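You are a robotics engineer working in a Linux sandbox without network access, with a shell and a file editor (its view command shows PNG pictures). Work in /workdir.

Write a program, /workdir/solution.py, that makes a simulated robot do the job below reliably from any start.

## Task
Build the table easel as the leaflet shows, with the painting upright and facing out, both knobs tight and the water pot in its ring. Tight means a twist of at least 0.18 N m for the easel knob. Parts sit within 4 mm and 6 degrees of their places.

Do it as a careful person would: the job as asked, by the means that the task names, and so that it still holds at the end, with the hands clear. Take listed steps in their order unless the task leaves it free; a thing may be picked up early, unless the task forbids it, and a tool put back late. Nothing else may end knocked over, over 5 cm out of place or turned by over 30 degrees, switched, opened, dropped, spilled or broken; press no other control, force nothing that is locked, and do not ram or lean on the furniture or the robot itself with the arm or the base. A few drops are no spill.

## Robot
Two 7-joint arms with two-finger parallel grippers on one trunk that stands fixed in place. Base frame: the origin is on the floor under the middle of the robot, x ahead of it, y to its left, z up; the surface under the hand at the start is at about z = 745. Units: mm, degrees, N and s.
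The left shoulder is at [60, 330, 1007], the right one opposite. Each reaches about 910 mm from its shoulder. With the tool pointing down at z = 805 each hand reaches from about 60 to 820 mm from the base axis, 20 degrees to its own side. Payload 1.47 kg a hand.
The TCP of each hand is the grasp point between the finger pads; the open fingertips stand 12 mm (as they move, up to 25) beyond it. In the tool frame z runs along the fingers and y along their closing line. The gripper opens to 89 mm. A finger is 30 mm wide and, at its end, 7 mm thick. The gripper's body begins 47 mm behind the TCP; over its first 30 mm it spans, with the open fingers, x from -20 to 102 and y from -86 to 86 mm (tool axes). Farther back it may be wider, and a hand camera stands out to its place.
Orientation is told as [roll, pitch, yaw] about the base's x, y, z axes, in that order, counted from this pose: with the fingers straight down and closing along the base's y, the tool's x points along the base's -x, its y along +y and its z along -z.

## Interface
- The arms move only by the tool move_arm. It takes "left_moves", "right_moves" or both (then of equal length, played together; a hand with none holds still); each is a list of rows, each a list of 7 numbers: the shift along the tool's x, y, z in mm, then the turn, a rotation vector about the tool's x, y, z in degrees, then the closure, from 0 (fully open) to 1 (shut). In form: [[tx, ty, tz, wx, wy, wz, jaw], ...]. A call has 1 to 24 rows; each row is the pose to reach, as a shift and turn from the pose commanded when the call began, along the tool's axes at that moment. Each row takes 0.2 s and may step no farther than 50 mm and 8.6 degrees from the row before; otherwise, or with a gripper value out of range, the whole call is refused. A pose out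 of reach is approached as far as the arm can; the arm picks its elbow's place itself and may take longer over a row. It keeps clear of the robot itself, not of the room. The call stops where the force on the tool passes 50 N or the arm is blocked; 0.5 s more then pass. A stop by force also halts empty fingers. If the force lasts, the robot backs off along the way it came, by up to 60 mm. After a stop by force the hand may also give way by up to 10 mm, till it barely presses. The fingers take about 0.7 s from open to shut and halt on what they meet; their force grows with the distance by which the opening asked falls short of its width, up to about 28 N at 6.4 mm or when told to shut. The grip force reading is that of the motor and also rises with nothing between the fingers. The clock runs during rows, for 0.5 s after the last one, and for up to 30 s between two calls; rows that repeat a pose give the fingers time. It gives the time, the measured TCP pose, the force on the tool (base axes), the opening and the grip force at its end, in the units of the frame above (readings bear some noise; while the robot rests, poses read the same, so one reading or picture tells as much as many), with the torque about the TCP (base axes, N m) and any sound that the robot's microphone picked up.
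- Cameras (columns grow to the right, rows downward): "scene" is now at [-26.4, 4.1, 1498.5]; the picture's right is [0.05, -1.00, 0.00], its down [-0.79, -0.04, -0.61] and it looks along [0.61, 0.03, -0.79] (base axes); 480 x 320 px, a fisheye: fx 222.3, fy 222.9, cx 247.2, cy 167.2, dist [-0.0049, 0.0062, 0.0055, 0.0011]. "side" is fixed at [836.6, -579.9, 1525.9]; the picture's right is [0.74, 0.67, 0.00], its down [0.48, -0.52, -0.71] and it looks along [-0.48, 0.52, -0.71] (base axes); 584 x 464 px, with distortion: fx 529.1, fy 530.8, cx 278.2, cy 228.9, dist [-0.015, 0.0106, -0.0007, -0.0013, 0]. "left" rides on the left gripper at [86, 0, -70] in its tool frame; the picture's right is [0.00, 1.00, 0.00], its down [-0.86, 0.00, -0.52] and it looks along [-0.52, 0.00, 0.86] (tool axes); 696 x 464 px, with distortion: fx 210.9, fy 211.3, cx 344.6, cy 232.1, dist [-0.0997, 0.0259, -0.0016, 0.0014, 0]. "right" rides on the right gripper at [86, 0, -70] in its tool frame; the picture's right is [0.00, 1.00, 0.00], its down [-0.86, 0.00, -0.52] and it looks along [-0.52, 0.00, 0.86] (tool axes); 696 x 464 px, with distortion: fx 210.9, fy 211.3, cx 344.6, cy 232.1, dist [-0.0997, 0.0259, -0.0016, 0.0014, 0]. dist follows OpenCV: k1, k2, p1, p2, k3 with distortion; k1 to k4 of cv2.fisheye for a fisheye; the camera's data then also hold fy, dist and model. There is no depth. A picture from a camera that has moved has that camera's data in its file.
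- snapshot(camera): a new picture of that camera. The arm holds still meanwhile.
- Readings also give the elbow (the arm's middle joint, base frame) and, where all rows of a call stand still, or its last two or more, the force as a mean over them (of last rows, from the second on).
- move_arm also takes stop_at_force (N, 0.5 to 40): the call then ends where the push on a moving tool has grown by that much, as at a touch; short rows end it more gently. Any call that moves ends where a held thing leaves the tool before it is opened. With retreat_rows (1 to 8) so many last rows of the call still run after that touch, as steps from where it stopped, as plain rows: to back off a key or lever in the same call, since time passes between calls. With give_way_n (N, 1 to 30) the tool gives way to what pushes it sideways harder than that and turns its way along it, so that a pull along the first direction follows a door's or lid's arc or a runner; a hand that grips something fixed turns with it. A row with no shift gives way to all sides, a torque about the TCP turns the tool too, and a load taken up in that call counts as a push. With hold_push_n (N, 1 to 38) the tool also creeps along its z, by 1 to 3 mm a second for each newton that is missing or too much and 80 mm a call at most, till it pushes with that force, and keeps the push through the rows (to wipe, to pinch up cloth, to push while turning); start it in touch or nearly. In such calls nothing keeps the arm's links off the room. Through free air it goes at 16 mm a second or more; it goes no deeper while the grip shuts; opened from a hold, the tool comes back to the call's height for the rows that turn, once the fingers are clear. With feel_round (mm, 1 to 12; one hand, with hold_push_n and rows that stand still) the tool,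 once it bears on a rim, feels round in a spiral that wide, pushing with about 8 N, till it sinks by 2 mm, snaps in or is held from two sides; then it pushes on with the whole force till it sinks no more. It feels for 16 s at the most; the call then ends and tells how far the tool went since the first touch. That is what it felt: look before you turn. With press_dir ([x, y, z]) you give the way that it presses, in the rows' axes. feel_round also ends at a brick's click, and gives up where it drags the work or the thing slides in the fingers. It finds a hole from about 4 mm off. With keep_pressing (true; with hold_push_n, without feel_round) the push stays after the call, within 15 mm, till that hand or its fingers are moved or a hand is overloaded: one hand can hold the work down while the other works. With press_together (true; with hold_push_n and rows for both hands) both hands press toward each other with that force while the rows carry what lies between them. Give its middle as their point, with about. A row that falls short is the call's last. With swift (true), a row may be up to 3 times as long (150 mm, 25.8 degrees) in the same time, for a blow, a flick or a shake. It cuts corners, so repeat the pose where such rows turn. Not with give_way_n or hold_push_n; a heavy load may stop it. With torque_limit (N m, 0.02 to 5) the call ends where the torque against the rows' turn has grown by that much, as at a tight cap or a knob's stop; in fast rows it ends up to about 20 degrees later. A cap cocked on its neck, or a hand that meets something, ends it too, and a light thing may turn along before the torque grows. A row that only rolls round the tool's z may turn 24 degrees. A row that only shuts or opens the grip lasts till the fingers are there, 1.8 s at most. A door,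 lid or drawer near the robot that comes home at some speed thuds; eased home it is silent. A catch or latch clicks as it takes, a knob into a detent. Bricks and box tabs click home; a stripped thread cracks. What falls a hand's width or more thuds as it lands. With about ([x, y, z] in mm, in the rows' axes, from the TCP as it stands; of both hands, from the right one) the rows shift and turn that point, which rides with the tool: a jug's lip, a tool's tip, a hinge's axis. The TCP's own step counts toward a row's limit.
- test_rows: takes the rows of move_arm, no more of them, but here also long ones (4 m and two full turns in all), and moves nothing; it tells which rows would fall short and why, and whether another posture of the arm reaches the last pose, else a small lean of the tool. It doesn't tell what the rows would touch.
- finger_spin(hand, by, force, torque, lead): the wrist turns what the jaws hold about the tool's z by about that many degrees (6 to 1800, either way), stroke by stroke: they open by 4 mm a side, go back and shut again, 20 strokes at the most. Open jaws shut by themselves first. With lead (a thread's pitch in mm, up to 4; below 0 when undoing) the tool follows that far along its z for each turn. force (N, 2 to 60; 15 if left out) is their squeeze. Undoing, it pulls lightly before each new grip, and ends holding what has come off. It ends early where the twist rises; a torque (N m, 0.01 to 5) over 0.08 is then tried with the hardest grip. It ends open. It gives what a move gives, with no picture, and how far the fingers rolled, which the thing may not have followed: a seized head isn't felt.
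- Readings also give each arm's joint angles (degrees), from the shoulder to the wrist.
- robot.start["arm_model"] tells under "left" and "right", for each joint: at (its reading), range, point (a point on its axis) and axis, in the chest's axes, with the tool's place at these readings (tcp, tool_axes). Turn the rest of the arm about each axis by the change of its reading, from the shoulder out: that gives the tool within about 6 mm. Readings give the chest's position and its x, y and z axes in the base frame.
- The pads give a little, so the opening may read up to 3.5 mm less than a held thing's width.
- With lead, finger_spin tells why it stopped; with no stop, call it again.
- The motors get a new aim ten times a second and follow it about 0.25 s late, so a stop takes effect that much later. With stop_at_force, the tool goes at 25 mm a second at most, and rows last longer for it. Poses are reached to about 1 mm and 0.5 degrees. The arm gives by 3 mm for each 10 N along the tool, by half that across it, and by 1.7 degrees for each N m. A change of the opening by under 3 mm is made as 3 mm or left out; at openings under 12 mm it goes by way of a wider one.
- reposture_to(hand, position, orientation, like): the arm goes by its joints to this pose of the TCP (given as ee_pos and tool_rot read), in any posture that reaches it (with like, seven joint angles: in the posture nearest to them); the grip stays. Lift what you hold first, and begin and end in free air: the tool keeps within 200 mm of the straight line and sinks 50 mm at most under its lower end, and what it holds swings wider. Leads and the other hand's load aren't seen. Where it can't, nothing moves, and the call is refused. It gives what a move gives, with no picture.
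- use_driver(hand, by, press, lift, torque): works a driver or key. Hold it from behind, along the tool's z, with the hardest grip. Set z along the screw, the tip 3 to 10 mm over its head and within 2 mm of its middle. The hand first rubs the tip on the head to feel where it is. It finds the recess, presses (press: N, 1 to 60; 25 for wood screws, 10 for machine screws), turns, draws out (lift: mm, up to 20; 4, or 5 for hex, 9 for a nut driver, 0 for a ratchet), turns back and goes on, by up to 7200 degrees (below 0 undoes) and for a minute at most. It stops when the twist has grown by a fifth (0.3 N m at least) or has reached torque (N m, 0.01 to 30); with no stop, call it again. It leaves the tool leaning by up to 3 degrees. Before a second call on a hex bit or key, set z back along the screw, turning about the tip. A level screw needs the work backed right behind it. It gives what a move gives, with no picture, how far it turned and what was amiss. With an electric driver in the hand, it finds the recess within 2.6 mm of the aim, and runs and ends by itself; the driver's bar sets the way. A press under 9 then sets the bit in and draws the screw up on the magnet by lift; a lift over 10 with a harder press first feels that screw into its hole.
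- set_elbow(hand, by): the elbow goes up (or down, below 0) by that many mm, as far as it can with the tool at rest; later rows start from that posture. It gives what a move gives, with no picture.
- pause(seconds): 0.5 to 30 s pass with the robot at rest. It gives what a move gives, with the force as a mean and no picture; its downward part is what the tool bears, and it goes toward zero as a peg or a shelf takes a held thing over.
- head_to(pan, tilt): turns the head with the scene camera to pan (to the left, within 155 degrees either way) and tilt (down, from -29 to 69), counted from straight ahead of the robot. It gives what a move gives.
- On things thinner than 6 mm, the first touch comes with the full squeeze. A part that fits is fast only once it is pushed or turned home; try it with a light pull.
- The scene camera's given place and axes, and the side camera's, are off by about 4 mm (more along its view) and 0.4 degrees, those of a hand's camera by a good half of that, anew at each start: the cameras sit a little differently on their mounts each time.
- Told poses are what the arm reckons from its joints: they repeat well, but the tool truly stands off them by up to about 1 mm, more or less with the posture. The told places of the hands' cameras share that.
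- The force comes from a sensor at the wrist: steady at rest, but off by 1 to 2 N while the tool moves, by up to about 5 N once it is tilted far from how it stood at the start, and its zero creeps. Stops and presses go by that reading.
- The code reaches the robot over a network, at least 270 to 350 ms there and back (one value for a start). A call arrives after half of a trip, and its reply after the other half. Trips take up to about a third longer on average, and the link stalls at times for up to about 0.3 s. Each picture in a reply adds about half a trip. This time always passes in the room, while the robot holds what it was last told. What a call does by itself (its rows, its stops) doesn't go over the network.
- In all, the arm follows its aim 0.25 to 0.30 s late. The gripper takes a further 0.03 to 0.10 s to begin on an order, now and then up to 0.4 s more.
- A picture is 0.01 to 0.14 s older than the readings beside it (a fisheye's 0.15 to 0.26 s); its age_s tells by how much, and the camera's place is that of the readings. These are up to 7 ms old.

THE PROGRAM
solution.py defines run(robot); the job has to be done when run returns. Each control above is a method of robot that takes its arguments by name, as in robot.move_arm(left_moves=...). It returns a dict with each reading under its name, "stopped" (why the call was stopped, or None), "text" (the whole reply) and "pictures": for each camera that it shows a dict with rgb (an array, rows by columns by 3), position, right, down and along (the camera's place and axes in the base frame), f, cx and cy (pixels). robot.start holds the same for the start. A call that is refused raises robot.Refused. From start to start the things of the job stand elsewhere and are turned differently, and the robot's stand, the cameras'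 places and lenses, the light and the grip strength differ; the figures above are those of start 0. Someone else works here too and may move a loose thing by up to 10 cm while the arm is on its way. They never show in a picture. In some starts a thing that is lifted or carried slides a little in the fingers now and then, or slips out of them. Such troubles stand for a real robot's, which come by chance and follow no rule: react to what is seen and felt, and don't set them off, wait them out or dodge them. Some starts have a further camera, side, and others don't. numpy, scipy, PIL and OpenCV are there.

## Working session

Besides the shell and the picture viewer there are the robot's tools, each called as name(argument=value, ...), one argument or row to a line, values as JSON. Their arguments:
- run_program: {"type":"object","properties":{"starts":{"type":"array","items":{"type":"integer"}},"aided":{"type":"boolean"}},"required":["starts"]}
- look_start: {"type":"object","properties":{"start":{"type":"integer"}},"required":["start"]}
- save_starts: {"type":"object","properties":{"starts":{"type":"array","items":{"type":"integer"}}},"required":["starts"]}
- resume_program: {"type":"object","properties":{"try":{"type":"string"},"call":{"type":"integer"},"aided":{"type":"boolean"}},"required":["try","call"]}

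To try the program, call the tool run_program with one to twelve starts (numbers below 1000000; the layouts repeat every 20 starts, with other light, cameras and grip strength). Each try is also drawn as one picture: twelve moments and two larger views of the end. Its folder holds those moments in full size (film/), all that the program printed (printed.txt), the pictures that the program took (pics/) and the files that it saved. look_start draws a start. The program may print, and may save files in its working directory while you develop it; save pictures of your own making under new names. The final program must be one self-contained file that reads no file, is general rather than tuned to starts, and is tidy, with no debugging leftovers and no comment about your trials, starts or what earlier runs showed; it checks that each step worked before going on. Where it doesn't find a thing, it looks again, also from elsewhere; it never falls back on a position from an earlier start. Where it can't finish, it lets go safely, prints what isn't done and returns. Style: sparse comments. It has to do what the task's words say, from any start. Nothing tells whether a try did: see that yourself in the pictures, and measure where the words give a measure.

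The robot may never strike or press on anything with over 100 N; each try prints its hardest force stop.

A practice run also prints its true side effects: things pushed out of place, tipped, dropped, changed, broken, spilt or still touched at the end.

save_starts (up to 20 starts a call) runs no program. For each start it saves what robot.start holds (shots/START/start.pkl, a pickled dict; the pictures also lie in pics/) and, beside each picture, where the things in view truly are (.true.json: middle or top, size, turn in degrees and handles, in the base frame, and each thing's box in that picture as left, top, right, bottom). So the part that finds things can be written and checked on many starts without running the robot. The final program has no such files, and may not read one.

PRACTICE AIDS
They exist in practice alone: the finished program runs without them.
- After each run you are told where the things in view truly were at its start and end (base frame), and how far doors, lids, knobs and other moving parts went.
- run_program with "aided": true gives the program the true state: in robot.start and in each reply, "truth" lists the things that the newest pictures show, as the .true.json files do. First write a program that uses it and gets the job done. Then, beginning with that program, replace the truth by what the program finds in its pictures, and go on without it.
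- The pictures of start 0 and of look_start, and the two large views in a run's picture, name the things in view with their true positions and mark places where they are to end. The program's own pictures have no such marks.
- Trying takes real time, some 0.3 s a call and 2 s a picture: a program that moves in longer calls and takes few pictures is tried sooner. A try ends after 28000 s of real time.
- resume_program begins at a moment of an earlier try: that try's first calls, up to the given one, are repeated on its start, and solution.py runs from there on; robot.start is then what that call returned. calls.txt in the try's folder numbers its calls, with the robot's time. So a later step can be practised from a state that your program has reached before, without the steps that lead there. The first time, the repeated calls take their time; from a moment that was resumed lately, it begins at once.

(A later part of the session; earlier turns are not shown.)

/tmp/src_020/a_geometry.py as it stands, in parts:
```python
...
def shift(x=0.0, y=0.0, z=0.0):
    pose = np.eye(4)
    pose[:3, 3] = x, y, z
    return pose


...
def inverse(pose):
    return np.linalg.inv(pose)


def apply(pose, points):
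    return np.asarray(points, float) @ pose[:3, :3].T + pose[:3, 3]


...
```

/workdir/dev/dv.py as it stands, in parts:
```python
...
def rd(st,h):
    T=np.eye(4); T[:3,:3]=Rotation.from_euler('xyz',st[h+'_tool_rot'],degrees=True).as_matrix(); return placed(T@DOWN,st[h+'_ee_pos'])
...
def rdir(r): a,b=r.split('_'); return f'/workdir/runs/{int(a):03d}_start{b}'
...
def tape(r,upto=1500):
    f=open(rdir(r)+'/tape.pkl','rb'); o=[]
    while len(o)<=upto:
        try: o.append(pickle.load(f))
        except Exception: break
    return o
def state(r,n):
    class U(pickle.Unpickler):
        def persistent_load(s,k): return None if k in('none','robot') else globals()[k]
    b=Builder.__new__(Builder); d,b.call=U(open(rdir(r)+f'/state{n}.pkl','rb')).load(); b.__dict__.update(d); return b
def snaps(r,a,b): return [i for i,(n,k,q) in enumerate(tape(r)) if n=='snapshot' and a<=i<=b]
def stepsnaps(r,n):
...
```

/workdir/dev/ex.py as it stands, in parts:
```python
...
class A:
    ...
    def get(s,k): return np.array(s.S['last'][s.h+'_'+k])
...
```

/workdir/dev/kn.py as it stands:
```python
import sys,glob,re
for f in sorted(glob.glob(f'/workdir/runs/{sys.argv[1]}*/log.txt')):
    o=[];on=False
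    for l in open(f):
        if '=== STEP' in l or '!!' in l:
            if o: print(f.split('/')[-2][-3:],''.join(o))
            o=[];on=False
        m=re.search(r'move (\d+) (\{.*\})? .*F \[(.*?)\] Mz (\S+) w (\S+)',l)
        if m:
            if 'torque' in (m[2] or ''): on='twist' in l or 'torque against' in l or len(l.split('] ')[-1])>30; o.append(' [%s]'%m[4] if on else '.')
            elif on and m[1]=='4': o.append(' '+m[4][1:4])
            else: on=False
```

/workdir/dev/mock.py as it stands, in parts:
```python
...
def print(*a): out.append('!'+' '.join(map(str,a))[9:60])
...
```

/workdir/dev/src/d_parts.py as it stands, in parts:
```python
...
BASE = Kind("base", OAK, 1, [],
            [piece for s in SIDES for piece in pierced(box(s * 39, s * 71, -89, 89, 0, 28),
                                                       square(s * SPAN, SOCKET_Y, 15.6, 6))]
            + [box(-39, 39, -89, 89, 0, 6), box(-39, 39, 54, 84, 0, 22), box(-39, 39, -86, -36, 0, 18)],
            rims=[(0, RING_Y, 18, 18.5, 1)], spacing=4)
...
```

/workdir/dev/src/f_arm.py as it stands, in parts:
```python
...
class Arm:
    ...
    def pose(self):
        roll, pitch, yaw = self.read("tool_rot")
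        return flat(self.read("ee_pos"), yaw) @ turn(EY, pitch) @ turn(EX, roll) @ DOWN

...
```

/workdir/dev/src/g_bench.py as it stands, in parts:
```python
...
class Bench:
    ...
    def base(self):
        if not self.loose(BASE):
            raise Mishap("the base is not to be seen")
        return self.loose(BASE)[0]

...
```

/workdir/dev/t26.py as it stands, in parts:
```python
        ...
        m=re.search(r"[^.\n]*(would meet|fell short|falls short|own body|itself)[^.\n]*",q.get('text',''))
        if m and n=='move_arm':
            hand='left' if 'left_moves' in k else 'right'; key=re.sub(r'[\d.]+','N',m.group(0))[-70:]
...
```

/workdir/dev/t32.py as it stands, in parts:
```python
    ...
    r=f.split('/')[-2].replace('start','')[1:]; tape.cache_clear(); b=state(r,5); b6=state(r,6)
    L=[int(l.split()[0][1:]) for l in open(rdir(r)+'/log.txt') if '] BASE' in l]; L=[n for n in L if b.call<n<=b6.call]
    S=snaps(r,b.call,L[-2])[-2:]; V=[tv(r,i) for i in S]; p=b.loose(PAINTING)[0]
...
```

run_program(
  starts=[102,103,105,106,107,108,112,114],
)

```text
start 102: the program ran to its end; ended at 1207 s after 583 calls; force stops 0; side effects: none; picture: runs/027_start102/film.png
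truly, at the start (base frame, mm): easel base middle [456.0, -10.0, 759.0], turned 82.0 degrees; easel upright middle [575.0, 290.0, 872.0], turned -90.0 degrees; riser block middle [482.0, 300.0, 764.0], turned 89.0 degrees; easel upright middle [575.0, 220.0, 872.0], turned -90.0 degrees; riser block middle [485.0, 209.0, 764.0], turned 16.0 degrees; canvas ledge middle [422.0, 220.0, 765.0], turned -90.0 degrees; flower painting middle [570.0, -260.0, 813.0], turned -90.0 degrees; clamp bar middle [425.0, -333.0, 767.0], turned -90.0 degrees; head rail middle [340.0, 220.0, 766.0], turned -90.0 degrees; blue water pot middle [322.0, -204.0, 771.0], turned 132.0 degrees; easel knob middle [489.0, -417.0, 757.0], turned 159.0 degrees; easel knob middle [329.0, -427.0, 757.0], turned 77.0 degrees; easel parts board middle [460.0, 220.0, 761.0], turned -90.0 degrees; easel fittings board middle [460.0, -260.0, 758.0], turned -90.0 degrees; easel leaflet middle [798.0, -7.0, 878.0], turned -72.0 degrees
truly, at the end (base frame, mm): easel base middle [457.0, -11.0, 759.0], turned 81.0 degrees; easel upright middle [450.0, 45.0, 870.0], turned -100.0 degrees; riser block middle [451.0, 46.0, 784.0], turned -7.0 degrees; easel upright middle [434.0, -63.0, 870.0], turned -99.0 degrees; riser block middle [435.0, -63.0, 784.0], turned -100.0 degrees; canvas ledge middle [452.0, -10.0, 807.0], turned 81.0 degrees; flower painting middle [466.0, -11.0, 867.0], turned 81.0 degrees; clamp bar middle [455.0, -11.0, 937.0], turned 81.0 degrees; head rail middle [441.0, -9.0, 972.0], turned -98.0 degrees; blue water pot middle [518.0, -20.0, 769.0], turned 177.0 degrees; easel knob middle [433.0, -63.0, 989.0], turned 93.0 degrees; easel knob middle [449.0, 45.0, 990.0], turned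 25.0 degrees
58 the upright slipped out of the fingers.
582 The easel is built.
steps 11

start 103: the program ran to its end; ended at 1077 s after 545 calls; force stops 0; side effects: none; picture: runs/027_start103/film.png
truly, at the start (base frame, mm): easel base middle [531.0, 23.0, 759.0], turned -99.0 degrees; easel upright middle [621.0, 335.0, 872.0], turned -95.0 degrees; riser block middle [505.0, 410.0, 761.0], turned 23.0 degrees; easel upright middle [616.0, 265.0, 872.0], turned -95.0 degrees; riser block middle [571.0, 262.0, 764.0], turned -163.0 degrees; canvas ledge middle [463.0, 278.0, 765.0], turned -95.0 degrees; flower painting middle [626.0, -205.0, 813.0], turned -90.0 degrees; clamp bar middle [537.0, -206.0, 773.0], turned -90.0 degrees; head rail middle [381.0, 285.0, 766.0], turned -95.0 degrees; blue water pot middle [459.0, -199.0, 771.0], turned -96.0 degrees; easel knob middle [704.0, -255.0, 757.0], turned 155.0 degrees; easel knob middle [387.0, -256.0, 765.0], turned -109.0 degrees; easel parts board middle [501.0, 275.0, 761.0], turned -95.0 degrees; easel fittings board middle [516.0, -206.0, 758.0], turned -90.0 degrees
truly, at the end (base frame, mm): easel base middle [531.0, 23.0, 759.0], turned -99.0 degrees; easel upright middle [554.0, 75.0, 870.0], turned 81.0 degrees; riser block middle [554.0, 75.0, 784.0], turned 80.0 degrees; easel upright middle [538.0, -33.0, 870.0], turned -99.0 degrees; riser block middle [537.0, -33.0, 784.0], turned 81.0 degrees; canvas ledge middle [535.0, 22.0, 807.0], turned -99.0 degrees; flower painting middle [523.0, 26.0, 867.0], turned -99.0 degrees; clamp bar middle [533.0, 22.0, 937.0], turned -99.0 degrees; head rail middle [547.0, 21.0, 972.0], turned 81.0 degrees; blue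 water pot middle [471.0, 32.0, 769.0], turned 42.0 degrees; easel knob middle [556.0, 75.0, 989.0], turned 157.0 degrees; easel knob middle [539.0, -34.0, 989.0], turned 40.0 degrees
162 the fingers missed the ledge.
543 The easel is built.
steps 11

start 105: the program ran to its end; ended at 1031 s after 548 calls; force stops 0; side effects: none; picture: runs/027_start105/film.png
truly, at the start (base frame, mm): easel base middle [526.0, -74.0, 759.0], turned -96.0 degrees; easel upright middle [625.0, 240.0, 872.0], turned -90.0 degrees; riser block middle [599.0, 303.0, 761.0], turned -80.0 degrees; easel upright middle [625.0, 170.0, 872.0], turned -90.0 degrees; riser block middle [555.0, 150.0, 764.0], turned -90.0 degrees; canvas ledge middle [472.0, 170.0, 765.0], turned -90.0 degrees; flower painting middle [629.0, -305.0, 813.0], turned -90.0 degrees; clamp bar middle [540.0, -305.0, 773.0], turned -90.0 degrees; head rail middle [390.0, 170.0, 766.0], turned -90.0 degrees; blue water pot middle [475.0, -261.0, 771.0], turned 101.0 degrees; easel knob middle [336.0, -373.0, 757.0], turned 178.0 degrees; easel knob middle [560.0, -456.0, 757.0], turned -173.0 degrees; easel parts board middle [510.0, 170.0, 761.0], turned -90.0 degrees; easel fittings board middle [519.0, -306.0, 758.0], turned -90.0 degrees
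truly, at the end (base frame, mm): easel base middle [526.0, -74.0, 759.0], turned -96.0 degrees; easel upright middle [547.0, -21.0, 870.0], turned -96.0 degrees; riser block middle [546.0, -21.0, 784.0], turned 173.0 degrees; easel upright middle [536.0, -130.0, 870.0], turned -6.0 degrees; riser block middle [535.0, -130.0, 784.0], turned -7.0 degrees; canvas ledge middle [531.0, -74.0, 807.0], turned -96.0 degrees; flower painting middle [518.0, -72.0, 867.0], turned -96.0 degrees; clamp bar middle [529.0, -74.0, 937.0], turned -96.0 degrees; head rail middle [542.0, -75.0, 972.0], turned -96.0 degrees; blue water pot middle [466.0, -68.0, 769.0], turned -102.0 degrees; easel knob middle [538.0, -130.0, 989.0], turned 96.0 degrees; easel knob middle [549.0, -21.0, 989.0], turned 166.0 degrees
215 the fingers missed the clamp bar.
259 the head rail slipped out of the fingers.
546 The easel is built.
steps 11

start 106: the program ran to its end; ended at 1004 s after 513 calls; force stops 0; side effects: none; picture: runs/027_start106/film.png
truly, at the start (base frame, mm): easel base middle [464.0, 4.0, 759.0], turned -88.0 degrees; easel upright middle [567.0, 297.0, 872.0], turned -93.0 degrees; riser block middle [550.0, 356.0, 762.0], turned 85.0 degrees; easel upright middle [564.0, 227.0, 872.0], turned -93.0 degrees; riser block middle [541.0, 154.0, 764.0], turned 118.0 degrees; canvas ledge middle [411.0, 235.0, 765.0], turned -93.0 degrees; flower painting middle [570.0, -260.0, 813.0], turned -90.0 degrees; clamp bar middle [472.0, -291.0, 773.0], turned -89.0 degrees; head rail middle [329.0, 239.0, 766.0], turned -93.0 degrees; blue water pot middle [370.0, -228.0, 771.0], turned 105.0 degrees; easel knob middle [297.0, -283.0, 759.0], turned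 -88.0 degrees; easel knob middle [445.0, -402.0, 757.0], turned -77.0 degrees; easel fittings board middle [460.0, -260.0, 758.0], turned -90.0 degrees; easel parts board middle [449.0, 233.0, 761.0], turned -93.0 degrees
truly, at the end (base frame, mm): easel base middle [464.0, 4.0, 759.0], turned -88.0 degrees; easel upright middle [478.0, 60.0, 870.0], turned -89.0 degrees; riser block middle [477.0, 60.0, 784.0], turned -88.0 degrees; easel upright middle [481.0, -50.0, 870.0], turned -88.0 degrees; riser block middle [480.0, -50.0, 784.0], turned 91.0 degrees; canvas ledge middle [469.0, 5.0, 807.0], turned -88.0 degrees; flower painting middle [456.0, 7.0, 867.0], turned -89.0 degrees; clamp bar middle [467.0, 4.0, 937.0], turned -88.0 degrees; head rail middle [481.0, 6.0, 972.0], turned -88.0 degrees; blue water pot middle [403.0, 3.0, 769.0], turned 179.0 degrees; easel knob middle [483.0, -50.0, 989.0], turned -27.0 degrees; easel knob middle [480.0, 60.0, 989.0], turned 95.0 degrees
510 The easel is built.
steps 11

start 107: the program ran to its end; ended at 1261 s after 608 calls; force stops 0; side effects: none; picture: runs/027_start107/film.png
truly, at the start (base frame, mm): easel base middle [556.0, -26.0, 759.0], turned -77.0 degrees; easel upright middle [675.0, 290.0, 872.0], turned -90.0 degrees; riser block middle [676.0, 386.0, 756.0], turned 33.0 degrees; easel upright middle [675.0, 220.0, 872.0], turned -90.0 degrees; riser block middle [683.0, 162.0, 764.0], turned 33.0 degrees; canvas ledge middle [544.0, 295.0, 765.0], turned -90.0 degrees; flower painting middle [670.0, -260.0, 813.0], turned -90.0 degrees; clamp bar middle [581.0, -260.0, 773.0], turned -90.0 degrees; head rail middle [440.0, 220.0, 766.0], turned -90.0 degrees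; blue water pot middle [448.0, -207.0, 771.0], turned -148.0 degrees; easel knob middle [516.0, -321.0, 765.0], turned -117.0 degrees; easel knob middle [494.0, -422.0, 757.0], turned 52.0 degrees; easel parts board middle [560.0, 220.0, 761.0], turned -90.0 degrees; easel fittings board middle [560.0, -260.0, 758.0], turned -90.0 degrees
truly, at the end (base frame, mm): easel base middle [556.0, -26.0, 759.0], turned -78.0 degrees; easel upright middle [581.0, -76.0, 870.0], turned -168.0 degrees; riser block middle [557.0, 31.0, 784.0], turned 13.0 degrees; easel upright middle [558.0, 31.0, 870.0], turned -169.0 degrees; riser block middle [581.0, -76.0, 784.0], turned 11.0 degrees; canvas ledge middle [559.0, -25.0, 807.0], turned -78.0 degrees; flower painting middle [546.0, -26.0, 867.0], turned -78.0 degrees; clamp bar middle [556.0, -25.0, 937.0], turned -78.0 degrees; head rail middle [570.0, -22.0, 972.0], turned -77.0 degrees; blue water pot middle [495.0, -39.0, 769.0], turned 71.0 degrees; easel knob middle [582.0, -75.0, 989.0], turned -79.0 degrees; easel knob middle [558.0, 31.0, 989.0], turned 50.0 degrees
58 the upright slipped out of the fingers.
81 the upright has slid in the fingers.
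124 the upright does not go into its socket.
443 the knob slipped out of the fingers.
605 The easel is built.
steps 11

start 108: the program ran to its end; ended at 956 s after 494 calls; force stops 0; side effects: none; picture: runs/027_start108/film.png
truly, at the start (base frame, mm): easel base middle [399.0, -72.0, 759.0], turned 103.0 degrees; easel upright middle [575.0, 240.0, 872.0], turned -90.0 degrees; riser block middle [565.0, 300.0, 761.0], turned 76.0 degrees; easel upright middle [575.0, 170.0, 872.0], turned -90.0 degrees; riser block middle [388.0, 115.0, 764.0], turned 99.0 degrees; canvas ledge middle [419.0, 240.0, 765.0], turned -82.0 degrees; flower painting middle [570.0, -310.0, 813.0], turned -90.0 degrees; clamp bar middle [481.0, -310.0, 773.0], turned -90.0 degrees; head rail middle [340.0, 170.0, 766.0], turned -90.0 degrees; blue water pot middle [374.0, -256.0, 771.0], turned -170.0 degrees; easel knob middle [291.0, -338.0, 757.0], turned 11.0 degrees; easel knob middle [513.0, -459.0, 757.0], turned 61.0 degrees; easel parts board middle [460.0, 170.0, 761.0], turned -90.0 degrees; easel fittings board middle [460.0, -310.0, 758.0], turned -90.0 degrees; easel leaflet middle [778.0, 35.0, 878.0], turned -91.0 degrees
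truly, at the end (base frame, mm): easel base middle [399.0, -72.0, 759.0], turned 103.0 degrees; easel upright middle [373.0, -22.0, 870.0], turned -78.0 degrees; riser block middle [373.0, -21.0, 784.0], turned -77.0 degrees; easel upright middle [399.0, -128.0, 870.0], turned -78.0 degrees; riser block middle [399.0, -128.0, 784.0], turned 13.0 degrees; canvas ledge middle [396.0, -72.0, 807.0], turned 104.0 degrees; flower painting middle [409.0, -69.0, 867.0], turned 103.0 degrees; clamp bar middle [399.0, -72.0, 937.0], turned 103.0 degrees; head rail middle [385.0, -76.0, 972.0], turned -76.0 degrees; blue water pot middle [459.0, -58.0, 769.0], turned -61.0 degrees; easel knob middle [398.0, -128.0, 989.0], turned -70.0 degrees; easel knob middle [373.0, -22.0, 989.0], turned -98.0 degrees; easel fittings board middle [460.0, -310.0, 758.0], turned -90.0 degrees
491 The easel is built.
steps 11

start 112: the program ran to its end; ended at 986 s after 505 calls; force stops 0; side effects: none; picture: runs/027_start112/film.png
truly, at the start (base frame, mm): easel base middle [509.0, 67.0, 759.0], turned -78.0 degrees; easel upright middle [625.0, 390.0, 872.0], turned -90.0 degrees; riser block middle [560.0, 470.0, 756.0], turned -8.0 degrees; easel upright middle [625.0, 320.0, 872.0], turned -90.0 degrees; riser block middle [617.0, 243.0, 764.0], turned 1.0 degrees; canvas ledge middle [472.0, 320.0, 765.0], turned -90.0 degrees; flower painting middle [620.0, -160.0, 813.0], turned -90.0 degrees; clamp bar middle [527.0, -287.0, 766.0], turned -65.0 degrees; head rail middle [390.0, 320.0, 766.0], turned -90.0 degrees; blue water pot middle [539.0, -155.0, 771.0], turned 107.0 degrees; easel knob middle [370.0, -234.0, 765.0], turned 176.0 degrees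; easel knob middle [425.0, -240.0, 765.0], turned -90.0 degrees; easel fittings board middle [510.0, -160.0, 758.0], turned -90.0 degrees; easel parts board middle [510.0, 320.0, 761.0], turned -90.0 degrees
truly, at the end (base frame, mm): easel base middle [509.0, 67.0, 759.0], turned -78.0 degrees; easel upright middle [512.0, 124.0, 870.0], turned 100.0 degrees; riser block middle [512.0, 124.0, 784.0], turned -168.0 degrees; easel upright middle [534.0, 17.0, 870.0], turned 100.0 degrees; riser block middle [533.0, 16.0, 784.0], turned -78.0 degrees; canvas ledge middle [513.0, 68.0, 807.0], turned -78.0 degrees; flower painting middle [499.0, 66.0, 867.0], turned -78.0 degrees; clamp bar middle [510.0, 67.0, 937.0], turned -78.0 degrees; head rail middle [523.0, 70.0, 972.0], turned 102.0 degrees; blue water pot middle [449.0, 56.0, 769.0], turned 16.0 degrees; easel knob middle [512.0, 124.0, 989.0], turned 151.0 degrees; easel knob middle [534.0, 17.0, 989.0], turned -175.0 degrees
502 The easel is built.
steps 11

start 114: the program ran to its end; ended at 989 s after 518 calls; force stops 0; side effects: none; picture: runs/027_start114/film.png
truly, at the start (base frame, mm): easel base middle [411.0, 32.0, 759.0], turned -101.0 degrees; easel upright middle [575.0, 340.0, 872.0], turned -90.0 degrees; riser block middle [514.0, 417.0, 756.0], turned 102.0 degrees; easel upright middle [575.0, 270.0, 872.0], turned -90.0 degrees; riser block middle [552.0, 222.0, 764.0], turned -98.0 degrees; canvas ledge middle [439.0, 271.0, 765.0], turned -94.0 degrees; flower painting middle [570.0, -210.0, 813.0], turned -90.0 degrees; clamp bar middle [481.0, -210.0, 773.0], turned -90.0 degrees; head rail middle [340.0, 270.0, 766.0], turned -90.0 degrees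; blue water pot middle [327.0, -161.0, 771.0], turned -146.0 degrees; easel knob middle [458.0, -359.0, 757.0], turned -96.0 degrees; easel knob middle [290.0, -245.0, 757.0], turned -41.0 degrees; easel fittings board middle [460.0, -210.0, 758.0], turned -90.0 degrees; easel parts board middle [460.0, 270.0, 761.0], turned -90.0 degrees; easel leaflet middle [797.0, -2.0, 878.0], turned -85.0 degrees
truly, at the end (base frame, mm): easel base middle [410.0, 32.0, 759.0], turned -101.0 degrees; easel upright middle [436.0, 83.0, 870.0], turned -103.0 degrees; riser block middle [435.0, 83.0, 784.0], turned 79.0 degrees; easel upright middle [414.0, -25.0, 870.0], turned -102.0 degrees; riser block middle [413.0, -25.0, 784.0], turned -102.0 degrees; canvas ledge middle [414.0, 31.0, 807.0], turned -101.0 degrees; flower painting middle [403.0, 35.0, 867.0], turned -102.0 degrees; clamp bar middle [412.0, 31.0, 937.0], turned -101.0 degrees; head rail middle [425.0, 28.0, 972.0], turned -101.0 degrees; blue water pot middle [350.0, 44.0, 769.0], turned 68.0 degrees; easel knob middle [436.0, 82.0, 989.0], turned 72.0 degrees; easel knob middle [415.0, -25.0, 989.0], turned -136.0 degrees
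272 the fingers missed the knob.
515 The easel is built.
steps 11
```

```bash
cd /workdir/dev; cat > t33.py <<'E'
from dv import *
import os,re
A=[]
for f in sorted(glob.glob('/workdir/runs/02[2347]*/state6.pkl')):
    r=f.split('/')[-2].replace('start','')[1:]; tape.cache_clear(); b=state(r,5); b6=state(r,6); T=tape(r,b6.call+60)
    L=[l for l in open(rdir(r)+'/log.txt') if l[0]=='[' and b.call<int(l.split()[0][1:])<=b6.call]
    num=lambda l:int(l.split()[0][1:])
    n=[num(l) for l in L if "4.0}" in l][0]; h='right' if 'right_moves' in T[n][1] else 'left'
    nb=[num(l) for l in L if '] BASE' in l][0]
    acc=[l for l in L if 'ACCEPT' in l][0]; ax=float(acc.split('? [')[1].split()[0])
    d=[float(x) for x in [l for l in L if '] BASE' in l][1].split('True [')[1].split(']')[0].split()]
    B=b6.base.pose@shift(-d[0],-d[1]); tool=rd(T[n][2],h); s=np.sign(tool[:3,0]@B[:3,0])
    xs=[s*apply(inverse(B),rd(T[i][2],h)[:3,3])[0] for i in range(nb-1,n+3) if T[i][0]=='move_arm']
    tr=[]
    for i in range(nb,n+60):
        U=T[i][2].get('truth') or []; bb=[t for t in U if t['name'].endswith('base')]; pp=[t for t in U if t['name'].endswith('painting')]
        if T[i][0]=='snapshot' and bb and pp: tr.append((s*apply(inverse(B),pp[0]['centre'])[0],s*apply(inverse(B),bb[0]['centre'])[0]))
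    print(r,np.round(xs,1),'lean %.1f'%(s*57*tool[:3,2]@B[:3,0]),'est %.1f'%(s*ax),'dB %.1f'%(s*d[0]),*(['P',np.round([tr[0][0],tr[1][0],tr[-1][0]],1),'B %.1f'%tr[1][1]] if tr else []))
E
python3 t33.py
```

```text
22_61 [-1.4 -0.3 -0.1 -1.1 -0.2 -0.4  0.2 -0.7 -0.4] lean -0.9 est -0.5 dB -0.6 P [-2.4 -0.9 -1. ] B -0.9
22_65 [-0.1 -0.9  0.4  0.2 -0.6 -0.2 -0.1 -0.1 -0.6] lean -0.2 est -0.4 dB 0.3 P [0.8 0.3 0.2] B 0.1
22_66 [-0.7  0.7  0.7  1.1  0.7  1.2  1.3  1.3  1.2] lean -0.0 est 0.6 dB -0.0 P [-1.4  1.2  1.2] B -1.1
22_72 [ 1.5  0.5  0.1 -0.3  0.3  0.2 -0.  -0.7 -0.4 -0.5 -0.5 -1.1] lean -0.2 est -0.6 dB 0.4 P [ 1.5 -0.6 -0.6] B -0.3
22_73 [ 0.8  0.2  0.8 -0.   0.2  0.6  1.1  0.2  0.5] lean 0.0 est 0.3 dB 0.3 P [1.  1.8 1.6] B -0.8
22_74 [ 2.1  0.2 -0.  -0.7 -0.3 -0.2 -0.1 -0.1 -0.2] lean 0.1 est -0.8 dB 0.6 P [2.8 1.9 1.7] B 1.3
22_75 [-2.1 -0.7 -0.1  0.1 -0.4  0.5  0.5  0.5  0.1] lean 0.1 est -0.1 dB 0.3 P [-2.5 -0.3  0.6] B -0.7
22_78 [ 0.2  0.2  0.1 -0.3 -0.1 -0.   0.3 -0.8 -0.1] lean -0.1 est 0.3 dB -0.1 P [0.4 0.9 0.9] B -0.6
23_80 [-1.1 -0.1  0.6  0.5  0.3  0.5  0.5  0.6 -0. ] lean 0.0 est -0.0 dB 0.8 P [-0.1  1.  -0.1] B -1.3
23_82 [-0.7 -0.6  0.5 -0.3  0.   0.4  0.3  0.4 -0.1] lean 0.2 est -0.3 dB 0.0 P [-0.7  0.   1. ] B -0.1
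23_83 [1.1 1.9 2.  2.4 2.4 2.2 2.6 2.6 2.4] lean 0.0 est 1.6 dB 0.3 P [1.3 3.1 3.1] B 0.4
23_87 [-0.8 -0.6 -1.  -0.7 -0.7 -0.5 -0.9 -1.  -1.1] lean -0.0 est -0.9 dB 0.5 P [-1.7 -0.9 -0.9] B -1.1
23_88 [-0.7 -0.4 -0.4 -0.6 -0.6 -0.1 -0.3  0.6  0.5  1.1  1.   0.6] lean -0.1 est -0.1 dB 0.9 P [-0.2  1.7  1.7] B -0.3
23_90 [-1.   0.8 -0.1  1.2  1.4  1.3  1.5  1.6  1.7] lean -0.1 est 1.0 dB 0.7 P [-0.4  1.7  2.1] B -0.4
23_96 [-0.5 -0.1 -0.4  0.1  0.6  0.3  0.5  0.5  0.3] lean -0.1 est -0.0 dB 0.4 P [0.1 0.8 1.8] B 0.1
23_99 [-0.1  0.8  1.1  0.7  0.6  0.7  0.9  1.4  1.6  1.9  1.8  1.8] lean -0.0 est 0.9 dB 0.6 P [-0.1  2.4  2.4] B -0.8
24_100 [-0.5 -0.5  0.2 -0.4  0.3 -0.   0.6  0.6 -0.4] lean 0.1 est -0.1 dB 0.4
24_101 [-0.2 -0.6 -0.6 -0.2 -0.5 -0.6  0.   0.   0.8] lean 0.0 est -0.6 dB 0.5
24_104 [-3.3 -0.2 -0.1  0.2  0.6  0.7  1.1  0.2  0.5] lean 0.2 est 0.4 dB 0.0
24_109 [-2.4 -1.  -0.3 -0.7 -0.5 -0.4 -0.1 -0.8 -0.6] lean -0.1 est -1.2 dB 0.3
24_110 [ 0.4 -0.5 -0.2 -0.1 -0.1 -0.  -0.3 -0.3  0.1] lean -0.1 est -1.1 dB -0.0
24_113 [2.1 1.7 1.8 2.2 2.1 2.4 2.9 2.8 2.9] lean 0.4 est 2.4 dB 0.3
24_117 [-0.6 -0.3  0.3 -0.  -0.2  0.4  0.4  0.5  0.1] lean 0.2 est 0.9 dB 0.4
27_102 [-2.3 -0.  -0.  -0.2 -0.6 -0.   0.3  0.3 -0.4] lean 0.1 est -0.0 dB 0.7
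27_103 [0.7 0.7 0.5 0.9 0.8 0.8 1.5 1.  0.8] lean 0.2 est 0.8 dB 0.3
27_105 [-0.9 -1.1 -0.8 -0.8 -0.7 -0.7 -0.3 -0.4 -0.7] lean 0.0 est -0.1 dB -0.0
27_106 [0.4 0.6 0.5 1.4 1.6 1.5 1.4 1.4 1. ] lean -0.1 est 1.1 dB 0.5
27_107 [1.7 0.4 1.6 1.2 0.7 1.8 1.9 1.9 1.3] lean -0.4 est 1.2 dB 0.2
27_108 [-0.4 -0.8 -0.4 -0.2 -0.8 -0.9 -1.2 -1.2 -0.8] lean 0.0 est 0.2 dB 0.2
27_112 [ 0.6 -0.4 -0.2  0.3  0.1 -0.6 -0.1  0.  -0. ] lean -0.7 est -0.9 dB 0.3
27_114 [-1.  -0.3 -0.1 -0.6  0.1 -0.1 -0.1  0.  -0.1] lean -0.0 est 0.2 dB 0.2
```

```bash
cd /workdir; wc -l dev/src/*.py; cat dev/src/i_steps.py
```

```text
  129 dev/src/a_geometry.py
  156 dev/src/b_shapes.py
  203 dev/src/c_views.py
   95 dev/src/d_parts.py
  268 dev/src/e_search.py
  214 dev/src/f_arm.py
  290 dev/src/g_bench.py
  251 dev/src/h_handling.py
  264 dev/src/i_steps.py
 1870 total


# ---------------------------------------------------------------- the leaflet's steps

TRIES, TIGHT, STROKE = 18, 0.18, 155.0


class Step:
    """A part's seat on the base and its way there. It may slide down the last of the way by itself."""

    def __init__(self, kind, place, method, *corners, slide=0.0):
        self.kind, self.seat, self.method, self.slide = kind, shift(*place), method, slide
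        corners = np.array((corners or ((0, 0, STUD_TIP + 22 - place[2]),)) + ((0, 0, 0),), float)
        self.way = np.concatenate([np.linspace(a, b, int(length(b - a) / 12) + 2) for a, b in zip(corners, corners[1:])])
        self.over_studs = corners[0, 2] + place[2] > STUD_TIP
        self.part, self.misses = None, 0


def persist(action, *arguments):
    """Repeats an action till it tells that it is done."""
    reason = "the part could not be taken as needed"
    for _ in range(TRIES):
        try:
            if action(*arguments):
                return
        except Mishap as mishap:
            reason = str(mishap)
            print(f"Held up: {reason}.")
    raise Defeat(reason)


class Builder(Handler):
    def steps(self):
        uprights = [upright.middle for upright in self.loose(UPRIGHT)]
        sides = sorted(SIDES, key=lambda s: -sum(length(apply(self.base.pose, s * SPAN * EX) - p) for p in uprights))
        return ([Step(UPRIGHT, (s * SPAN, SOCKET_Y, 6), self.stand_in_socket, (0, 0, 45)) for s in sides]
                + [Step(RISER, (s * SPAN, SOCKET_Y, 28), self.thread, slide=175) for s in sides]
                + [Step(LEDGE, (0, SOCKET_Y, 50), self.thread, slide=150),
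                   Step(PAINTING, (0, SOCKET_Y - 22, 62), self.stand_in_groove, (0, -45, 30), (0, 0, 22)),
                   Step(CLAMP, (0, SOCKET_Y, 173), self.thread),
                   Step(RAIL, (0, SOCKET_Y, 222), self.thread)]
                + [Step(KNOB, (s * SPAN, SOCKET_Y, 232), self.screw_on) for s in sides]
                + [Step(POT, (0, RING_Y, 6), self.set_in_ring, (0, 0, 45))])

    def build(self):
        persist(self.survey)
        for step in self.steps():
            persist(self.attempt, step)

    def attempt(self, step):
        if not any(arm.load for arm in self.arms):
            part = step.part or self.pick_out(step)
            felt_home, step.part, step.misses = step.part, None, 0
            views = self.inspect(part, step)
            if felt_home and self.accept(part, step):
                return True
            self.fetch(part, step, views)
        return any(self.deliver(arm, step) for arm in self.arms if arm.load)

    def pick_out(self, step):
        lost = [kind for kind in (BASE, step.kind)
                if sum(part.merit > 0 for part in self.loose(kind)) + len(self.built_in(kind)) < KIT[kind]]
        if lost:
            self.take_stock(Chart(self.overview(), *AREA), lost, fallen=True)
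            self.move_base(self.base.pose)
        if not self.loose(step.kind):
            raise Mishap(f"no {step.kind.name} is to be seen")
        home = (self.base.pose @ step.seat)[:3, 3]
        part = min(self.loose(step.kind), key=lambda part: (part.tries // 2, length(part.middle - home)))
        part.tries += 1
        return part

    def deliver(self, arm, step):
        part, width = arm.load, arm.read("width")
        costs, heights = self.place_costs(arm, part, Grasp(inverse(arm.hold), width, width, 0), step)
        ill_held = abs(width - GRASPS[part.kind][0].width) > 4 or step.misses >= 2 and part.kind is not PAINTING
        if costs.min() >= 100 or ill_held:
            self.lay_ready(arm)
            return False
        seat, height = step.seat @ part.kind.alike[costs.argmin()], heights[costs.argmin()]
        ready = self.base.pose @ shift(*step.way[0]) @ seat
        offsets = (-40, 55), (-40, -55), (20, 60), (20, -60), (-90, 50), (-90, -50), (70, 60), (70, -60)
        stations = [ready @ inverse(arm.hold) @ shift(*offset) for offset in offsets]
        views = self.look_from(arm, stations, 1 + step.over_studs)
        self.travel(arm, ready @ inverse(arm.hold))
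        views.append(arm.look())
        if not self.check_base(arm, views):
            raise Mishap("the base has moved")
        if abs(arm.read("width") - width) > 3:
            raise Mishap(f"the {part.kind.name} has slid in the fingers")
        if step.over_studs:
            self.check_studs(views)
        top = arm.aim[2, 3] + 30 * (not step.over_studs)
        try:
            step.misses += 1
            step.method(arm, raised(self.base.pose @ seat, height))
            arm.load, step.part = None, part
        finally:
            if not arm.load:
                arm.grip(width + 12)
            arm.go(raised(arm.aim, top - arm.aim[2, 3]), step=15)
        part.pose = self.base.pose @ seat
        return self.confirm(arm, part, step)

    def confirm(self, arm, part, step):
        """Looks from above and from the front whether the part has stayed on its seat."""
        views, arm.opening = [arm.look()], OPEN
        views += self.look_from(arm, [shift(*self.base.pose[:3, 1] * y) @ arm.aim for y in (-110, -70, 90)], 1)
        self.check_base(arm, views)
        others = outlines(self.standing(part))
        seen = best_fit(part.kind, [self.base.pose @ step.seat], views, others, slack(1.5, 1.5))
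        rival = polish(seen, views, others)
        seen = rival if rival.merit > 1.25 * seen.merit else seen
        part.pose = seen.pose
        if seen.merit < LIKELY or not self.accept(part, step):
            raise Mishap(f"the {part.kind.name} is not seen on its seat")
        return True

    def accept(self, part, step):
        """Counts the part as built in if it is on its seat. Only the painting is free to sit beside it."""
        error = inverse(self.base.pose @ step.seat) @ part.pose
        offset = (apply(error, part.kind.middle) - part.kind.middle) / (2.7 if part.kind is PAINTING else 7, 6, 6)
        turned = abs(wrap(yaw_of(error), 360 / part.kind.fold))
        if np.abs(offset).max() < 1 and tilt_of(error) < 4.5 + 150 / part.kind.radius and turned < 20:
            part.seat = step.seat
            self.move_base(self.base.pose)
        return part.seat is not None

    @staticmethod
    def enter(arm, mouth, depth, scatter):
        """Lowers the load through a narrow mouth; where it bears on the rim, lifts it and tries beside."""
        clear = 10
        for offset in np.r_[np.zeros((1, 3)), scatter * circle(1, 0, 6)[[1, 4, 0, 3, 2, 5]]]:
            aimed = mouth @ shift(*offset)
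            arm.put(raised(aimed, clear + 3), raised(aimed, clear))
            left = arm.feel(raised(aimed, -depth))
            if left < 2:
                return
            clear = max(left - depth, 0) + 3
            arm.go(raised(arm.aim, 5))
        raise Mishap(f"the {arm.load.kind.name} does not go in")

    @staticmethod
    def press_home(arm, home, force=4.0):
        """Lowers the load till it bears. That also tells how deep it sits in the fingers."""
        if (arm.pose @ arm.hold - home)[2, 3] > 20:
            arm.feel(raised(home, 10), 6, 5)
        above = arm.feel(raised(home, -18), force) - 18
        if not -16 < above < 9:
            raise Mishap(f"the {arm.load.kind.name} does not come to rest on its seat")
        arm.hold = inverse(arm.pose) @ raised(arm.pose @ arm.hold, -above)

    def stand_in_socket(self, arm, home):
        """Dips a corner of the foot into the socket, draws it into the socket's corner and rights the upright."""
        mouth = raised(home, 22)

        def leaning(corner, lean, out, up):
            outward = mouth[:3, :3] @ unit(corner)
            return shift(*out * outward + up * EZ) @ about(apply(mouth, corner), turn(np.cross(EZ, outward), lean)) @ mouth

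        corners = circle(10.6, 0)[1::2]
        tools = [leaning(corner, 9, 0, 0) @ inverse(arm.hold) for corner in corners]
        corner = corners[self.awkwardness(arm, tools, hand_balls(15)).argmin()]
        at = functools.partial(leaning, corner)
        for doubt in (2.5, 4.5, 6, 4.5):
            arm.put(at(9, -doubt - 1, 18), at(9, -doubt - 1, 12))
            arm.feel(at(9, -doubt - 1, -6), 2)
            up = apply(arm.aim @ arm.hold, corner)[2] - mouth[2, 3]
            arm.put(at(9, 0, up), *[at(lean, doubt, up) for lean in (9, 6, 3, 1, 0)])
            if arm.feel(at(0, doubt - 1.5, up - 6), 3) < 2:
                return self.press_home(arm, raised(home, up + 2))
            arm.go(raised(arm.aim, 12))
        raise Mishap("the upright does not go into its socket")

    def over_tips(self, kind, home):
        """The pose in which the part's holes meet the tips of the studs, as they lean."""
        tips = np.array([apply(inverse(home) @ upright.pose, [0, 0, 237.5]) for upright in self.built_in(UPRIGHT)])
        if kind.radius < SPAN:
            return home @ shift(*tips[length(tips).argmin()])
        return home @ flat(tips.mean(0) - 5 * (kind is CLAMP) * EZ, wrap(heading(tips[1] - tips[0]), 180))

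    def thread(self, arm, home):
        kind = arm.load.kind
        self.enter(arm, self.over_tips(kind, home), 8, 1.5 if kind is RAIL else 4)
        if kind in (CLAMP, RAIL):
            self.press_home(arm, home)
        elif arm.feel(home, 6, 5) > 4:
            raise Mishap(f"the {kind.name} sticks on the upright")

    def stand_in_groove(self, arm, home):
        """Feels the height of the ledge's lip with the painting, then sets it down behind the lip."""
        on_lip = home @ shift(0, -12, 8)
        arm.put(raised(on_lip, 18), step=12)
        self.press_home(arm, on_lip, 2)
        arm.put(raised(on_lip, 17))
        self.enter(arm, raised(home, 9), 7, 2.4 * EY)
        self.press_home(arm, home)

    def set_in_ring(self, arm, home):
        self.enter(arm, raised(home, 14), 9, 1.6)
        self.press_home(arm, home, 3)

    def screw_on(self, arm, home):
        """Feels the rail's height with the knob, sets the knob on its stud and turns it, stroke by stroke."""
        knob, on_rail = arm.load, placed(home, apply(self.built_in(RAIL)[0].pose, [0, 0, 10]))
        arm.put(raised(on_rail, 32), raised(on_rail, 12))
        self.press_home(arm, on_rail, 2.5)
        arm.put(raised(on_rail, 25))
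        self.enter(arm, self.over_tips(KNOB, home), 5, 1.5)
        foot = (arm.pose @ arm.hold)[:3, 3]
        start = flat(foot, arm.bearing(foot) + 260) @ GRASPS[KNOB][0].pose
        wanted = TIGHT + 0.045
        for stroke in range(26):
            arm.grip(42)
            back = -80 - arm.roll
            arm.spin(np.clip(back + wrap(turn_vector(inverse(arm.aim) @ start)[2] - back), -170, 170), 22)
            arm.go(start @ shift(z=min(1 + stroke * STROKE / 360, 6)))
            rest = arm.read("moment")[2]
            arm.grip(0)
            if arm.read("width") < 22:
                knob.merit = 0
                raise Mishap("the knob is no longer on its stud")
            if arm.spin(STROKE, 22, 1.0, torque_limit=0.1):
                if self.tighten(arm, rest) > wanted:
                    return
                wanted = TIGHT + 0.005
        raise Defeat("the knob does not get tight")

    @staticmethod
    def tighten(arm, rest):
        """Turns on by small steps, over which the fingers may slip. Tells the greatest twist that was felt."""
        twists = [arm.read("moment")[2] - rest]
        while max(twists) < TIGHT + 0.065 and len(twists) < 12 and arm.roll < 150:
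            arm.spin(4.5, 2)
            twists.append(arm.read("moment")[2] - rest)
        return max(twists)

    def withdraw(self):
        """Sets down what is still held and takes both hands away."""
        for arm in sorted(self.arms, key=lambda arm: -distance(arm.aim, arm.aside)):
            with contextlib.suppress(Mishap):
                if arm.load:
                    self.lay_ready(arm)
            with contextlib.suppress(Mishap):
                if arm.load:
                    height = arm.aim[2, 3] - TABLE
                    arm.go(raised(arm.aim, -height), step=4, stop_at_force=3)
                    arm.let_go(arm.read("width") + 12, placed(arm.aim, [*arm.aim[:2, 3], TABLE + height]))
            try:
                self.park(arm)
            except Mishap:
                arm.go(raised(arm.aim, max(OVERHEAD - arm.aim[2, 3], 1)), step=5, stop_at_force=4)


def run(robot):
    cv2.setNumThreads(1)
    builder = Builder(robot)
    try:
        builder.build()
        print("The easel is built.")
    except (Defeat, Mishap) as trouble:
        missing = [kind.name for kind in list(KIT)[1:] for _ in range(KIT[kind] - len(builder.built_in(kind)))]
        print(f"Stopped, as {trouble}. Not in place: {', '.join(missing)}.")
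    builder.withdraw()
```

```bash
cd /workdir; cat dev/mk.sh; cat dev/t33.py; python3 dev/kn.py 027; ls tries | tail -30
```

```text
#!/bin/bash
# mk.sh            -> final;   mk.sh 'STOP=3' -> with harness and extra line(s)
cd /workdir/dev; if [ -n "$1" ]; then (cat src/*.py trace.py; echo "$1") > ../solution.py; else cat src/*.py > ../solution.py; fi; python3 -m py_compile ../solution.py
from dv import *
import os,re
A=[]
for f in sorted(glob.glob('/workdir/runs/02[2347]*/state6.pkl')):
    r=f.split('/')[-2].replace('start','')[1:]; tape.cache_clear(); b=state(r,5); b6=state(r,6); T=tape(r,b6.call+60)
    L=[l for l in open(rdir(r)+'/log.txt') if l[0]=='[' and b.call<int(l.split()[0][1:])<=b6.call]
    num=lambda l:int(l.split()[0][1:])
    n=[num(l) for l in L if "4.0}" in l][0]; h='right' if 'right_moves' in T[n][1] else 'left'
    nb=[num(l) for l in L if '] BASE' in l][0]
    acc=[l for l in L if 'ACCEPT' in l][0]; ax=float(acc.split('? [')[1].split()[0])
    d=[float(x) for x in [l for l in L if '] BASE' in l][1].split('True [')[1].split(']')[0].split()]
    B=b6.base.pose@shift(-d[0],-d[1]); tool=rd(T[n][2],h); s=np.sign(tool[:3,0]@B[:3,0])
    xs=[s*apply(inverse(B),rd(T[i][2],h)[:3,3])[0] for i in range(nb-1,n+3) if T[i][0]=='move_arm']
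    tr=[]
    for i in range(nb,n+60):
        U=T[i][2].get('truth') or []; bb=[t for t in U if t['name'].endswith('base')]; pp=[t for t in U if t['name'].endswith('painting')]
        if T[i][0]=='snapshot' and bb and pp: tr.append((s*apply(inverse(B),pp[0]['centre'])[0],s*apply(inverse(B),bb[0]['centre'])[0]))
    print(r,np.round(xs,1),'lean %.1f'%(s*57*tool[:3,2]@B[:3,0]),'est %.1f'%(s*ax),'dB %.1f'%(s*d[0]),*(['P',np.round([tr[0][0],tr[1][0],tr[-1][0]],1),'B %.1f'%tr[1][1]] if tr else []))
102 ............. [-0.12] .1 .12 .16 .22 .28
102 ............. [-0.07] .06 .06 .08 .1 .17 .21 .2 .27
103 ............. [0.03] .16 .12 .14 .14 .23 .27 .33
103 ............. [-0.04] .12 .12 .1 .11 .17 .22 .27 .25 .28
105 ............. [-0.11] .17 .27
105 ............. [-0.05] .07 .09 .12 .18 .23 .28
106 ............. [-0.09] .09 .15 .13 .1 .1 .16 .22 .26
106 ............. [-0.06] .11 .14 .2 .23 .27
107 ............. [-0.08] .14 .26 .28
107 ............. [-0.09] .1 .16 .22 .26 .31
108 ............. [-0.13] .18 .29
108 ............. [-0.12] .23 .28
112 ............. [-0.1] .14 .23 .27
112 ............. [-0.07] .14 .2 .27
114 ............. [-0.06] .15 .27
114 ............. [-0.08] .18 .21 .27ls: cannot access 'tries': No such file or directory
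```

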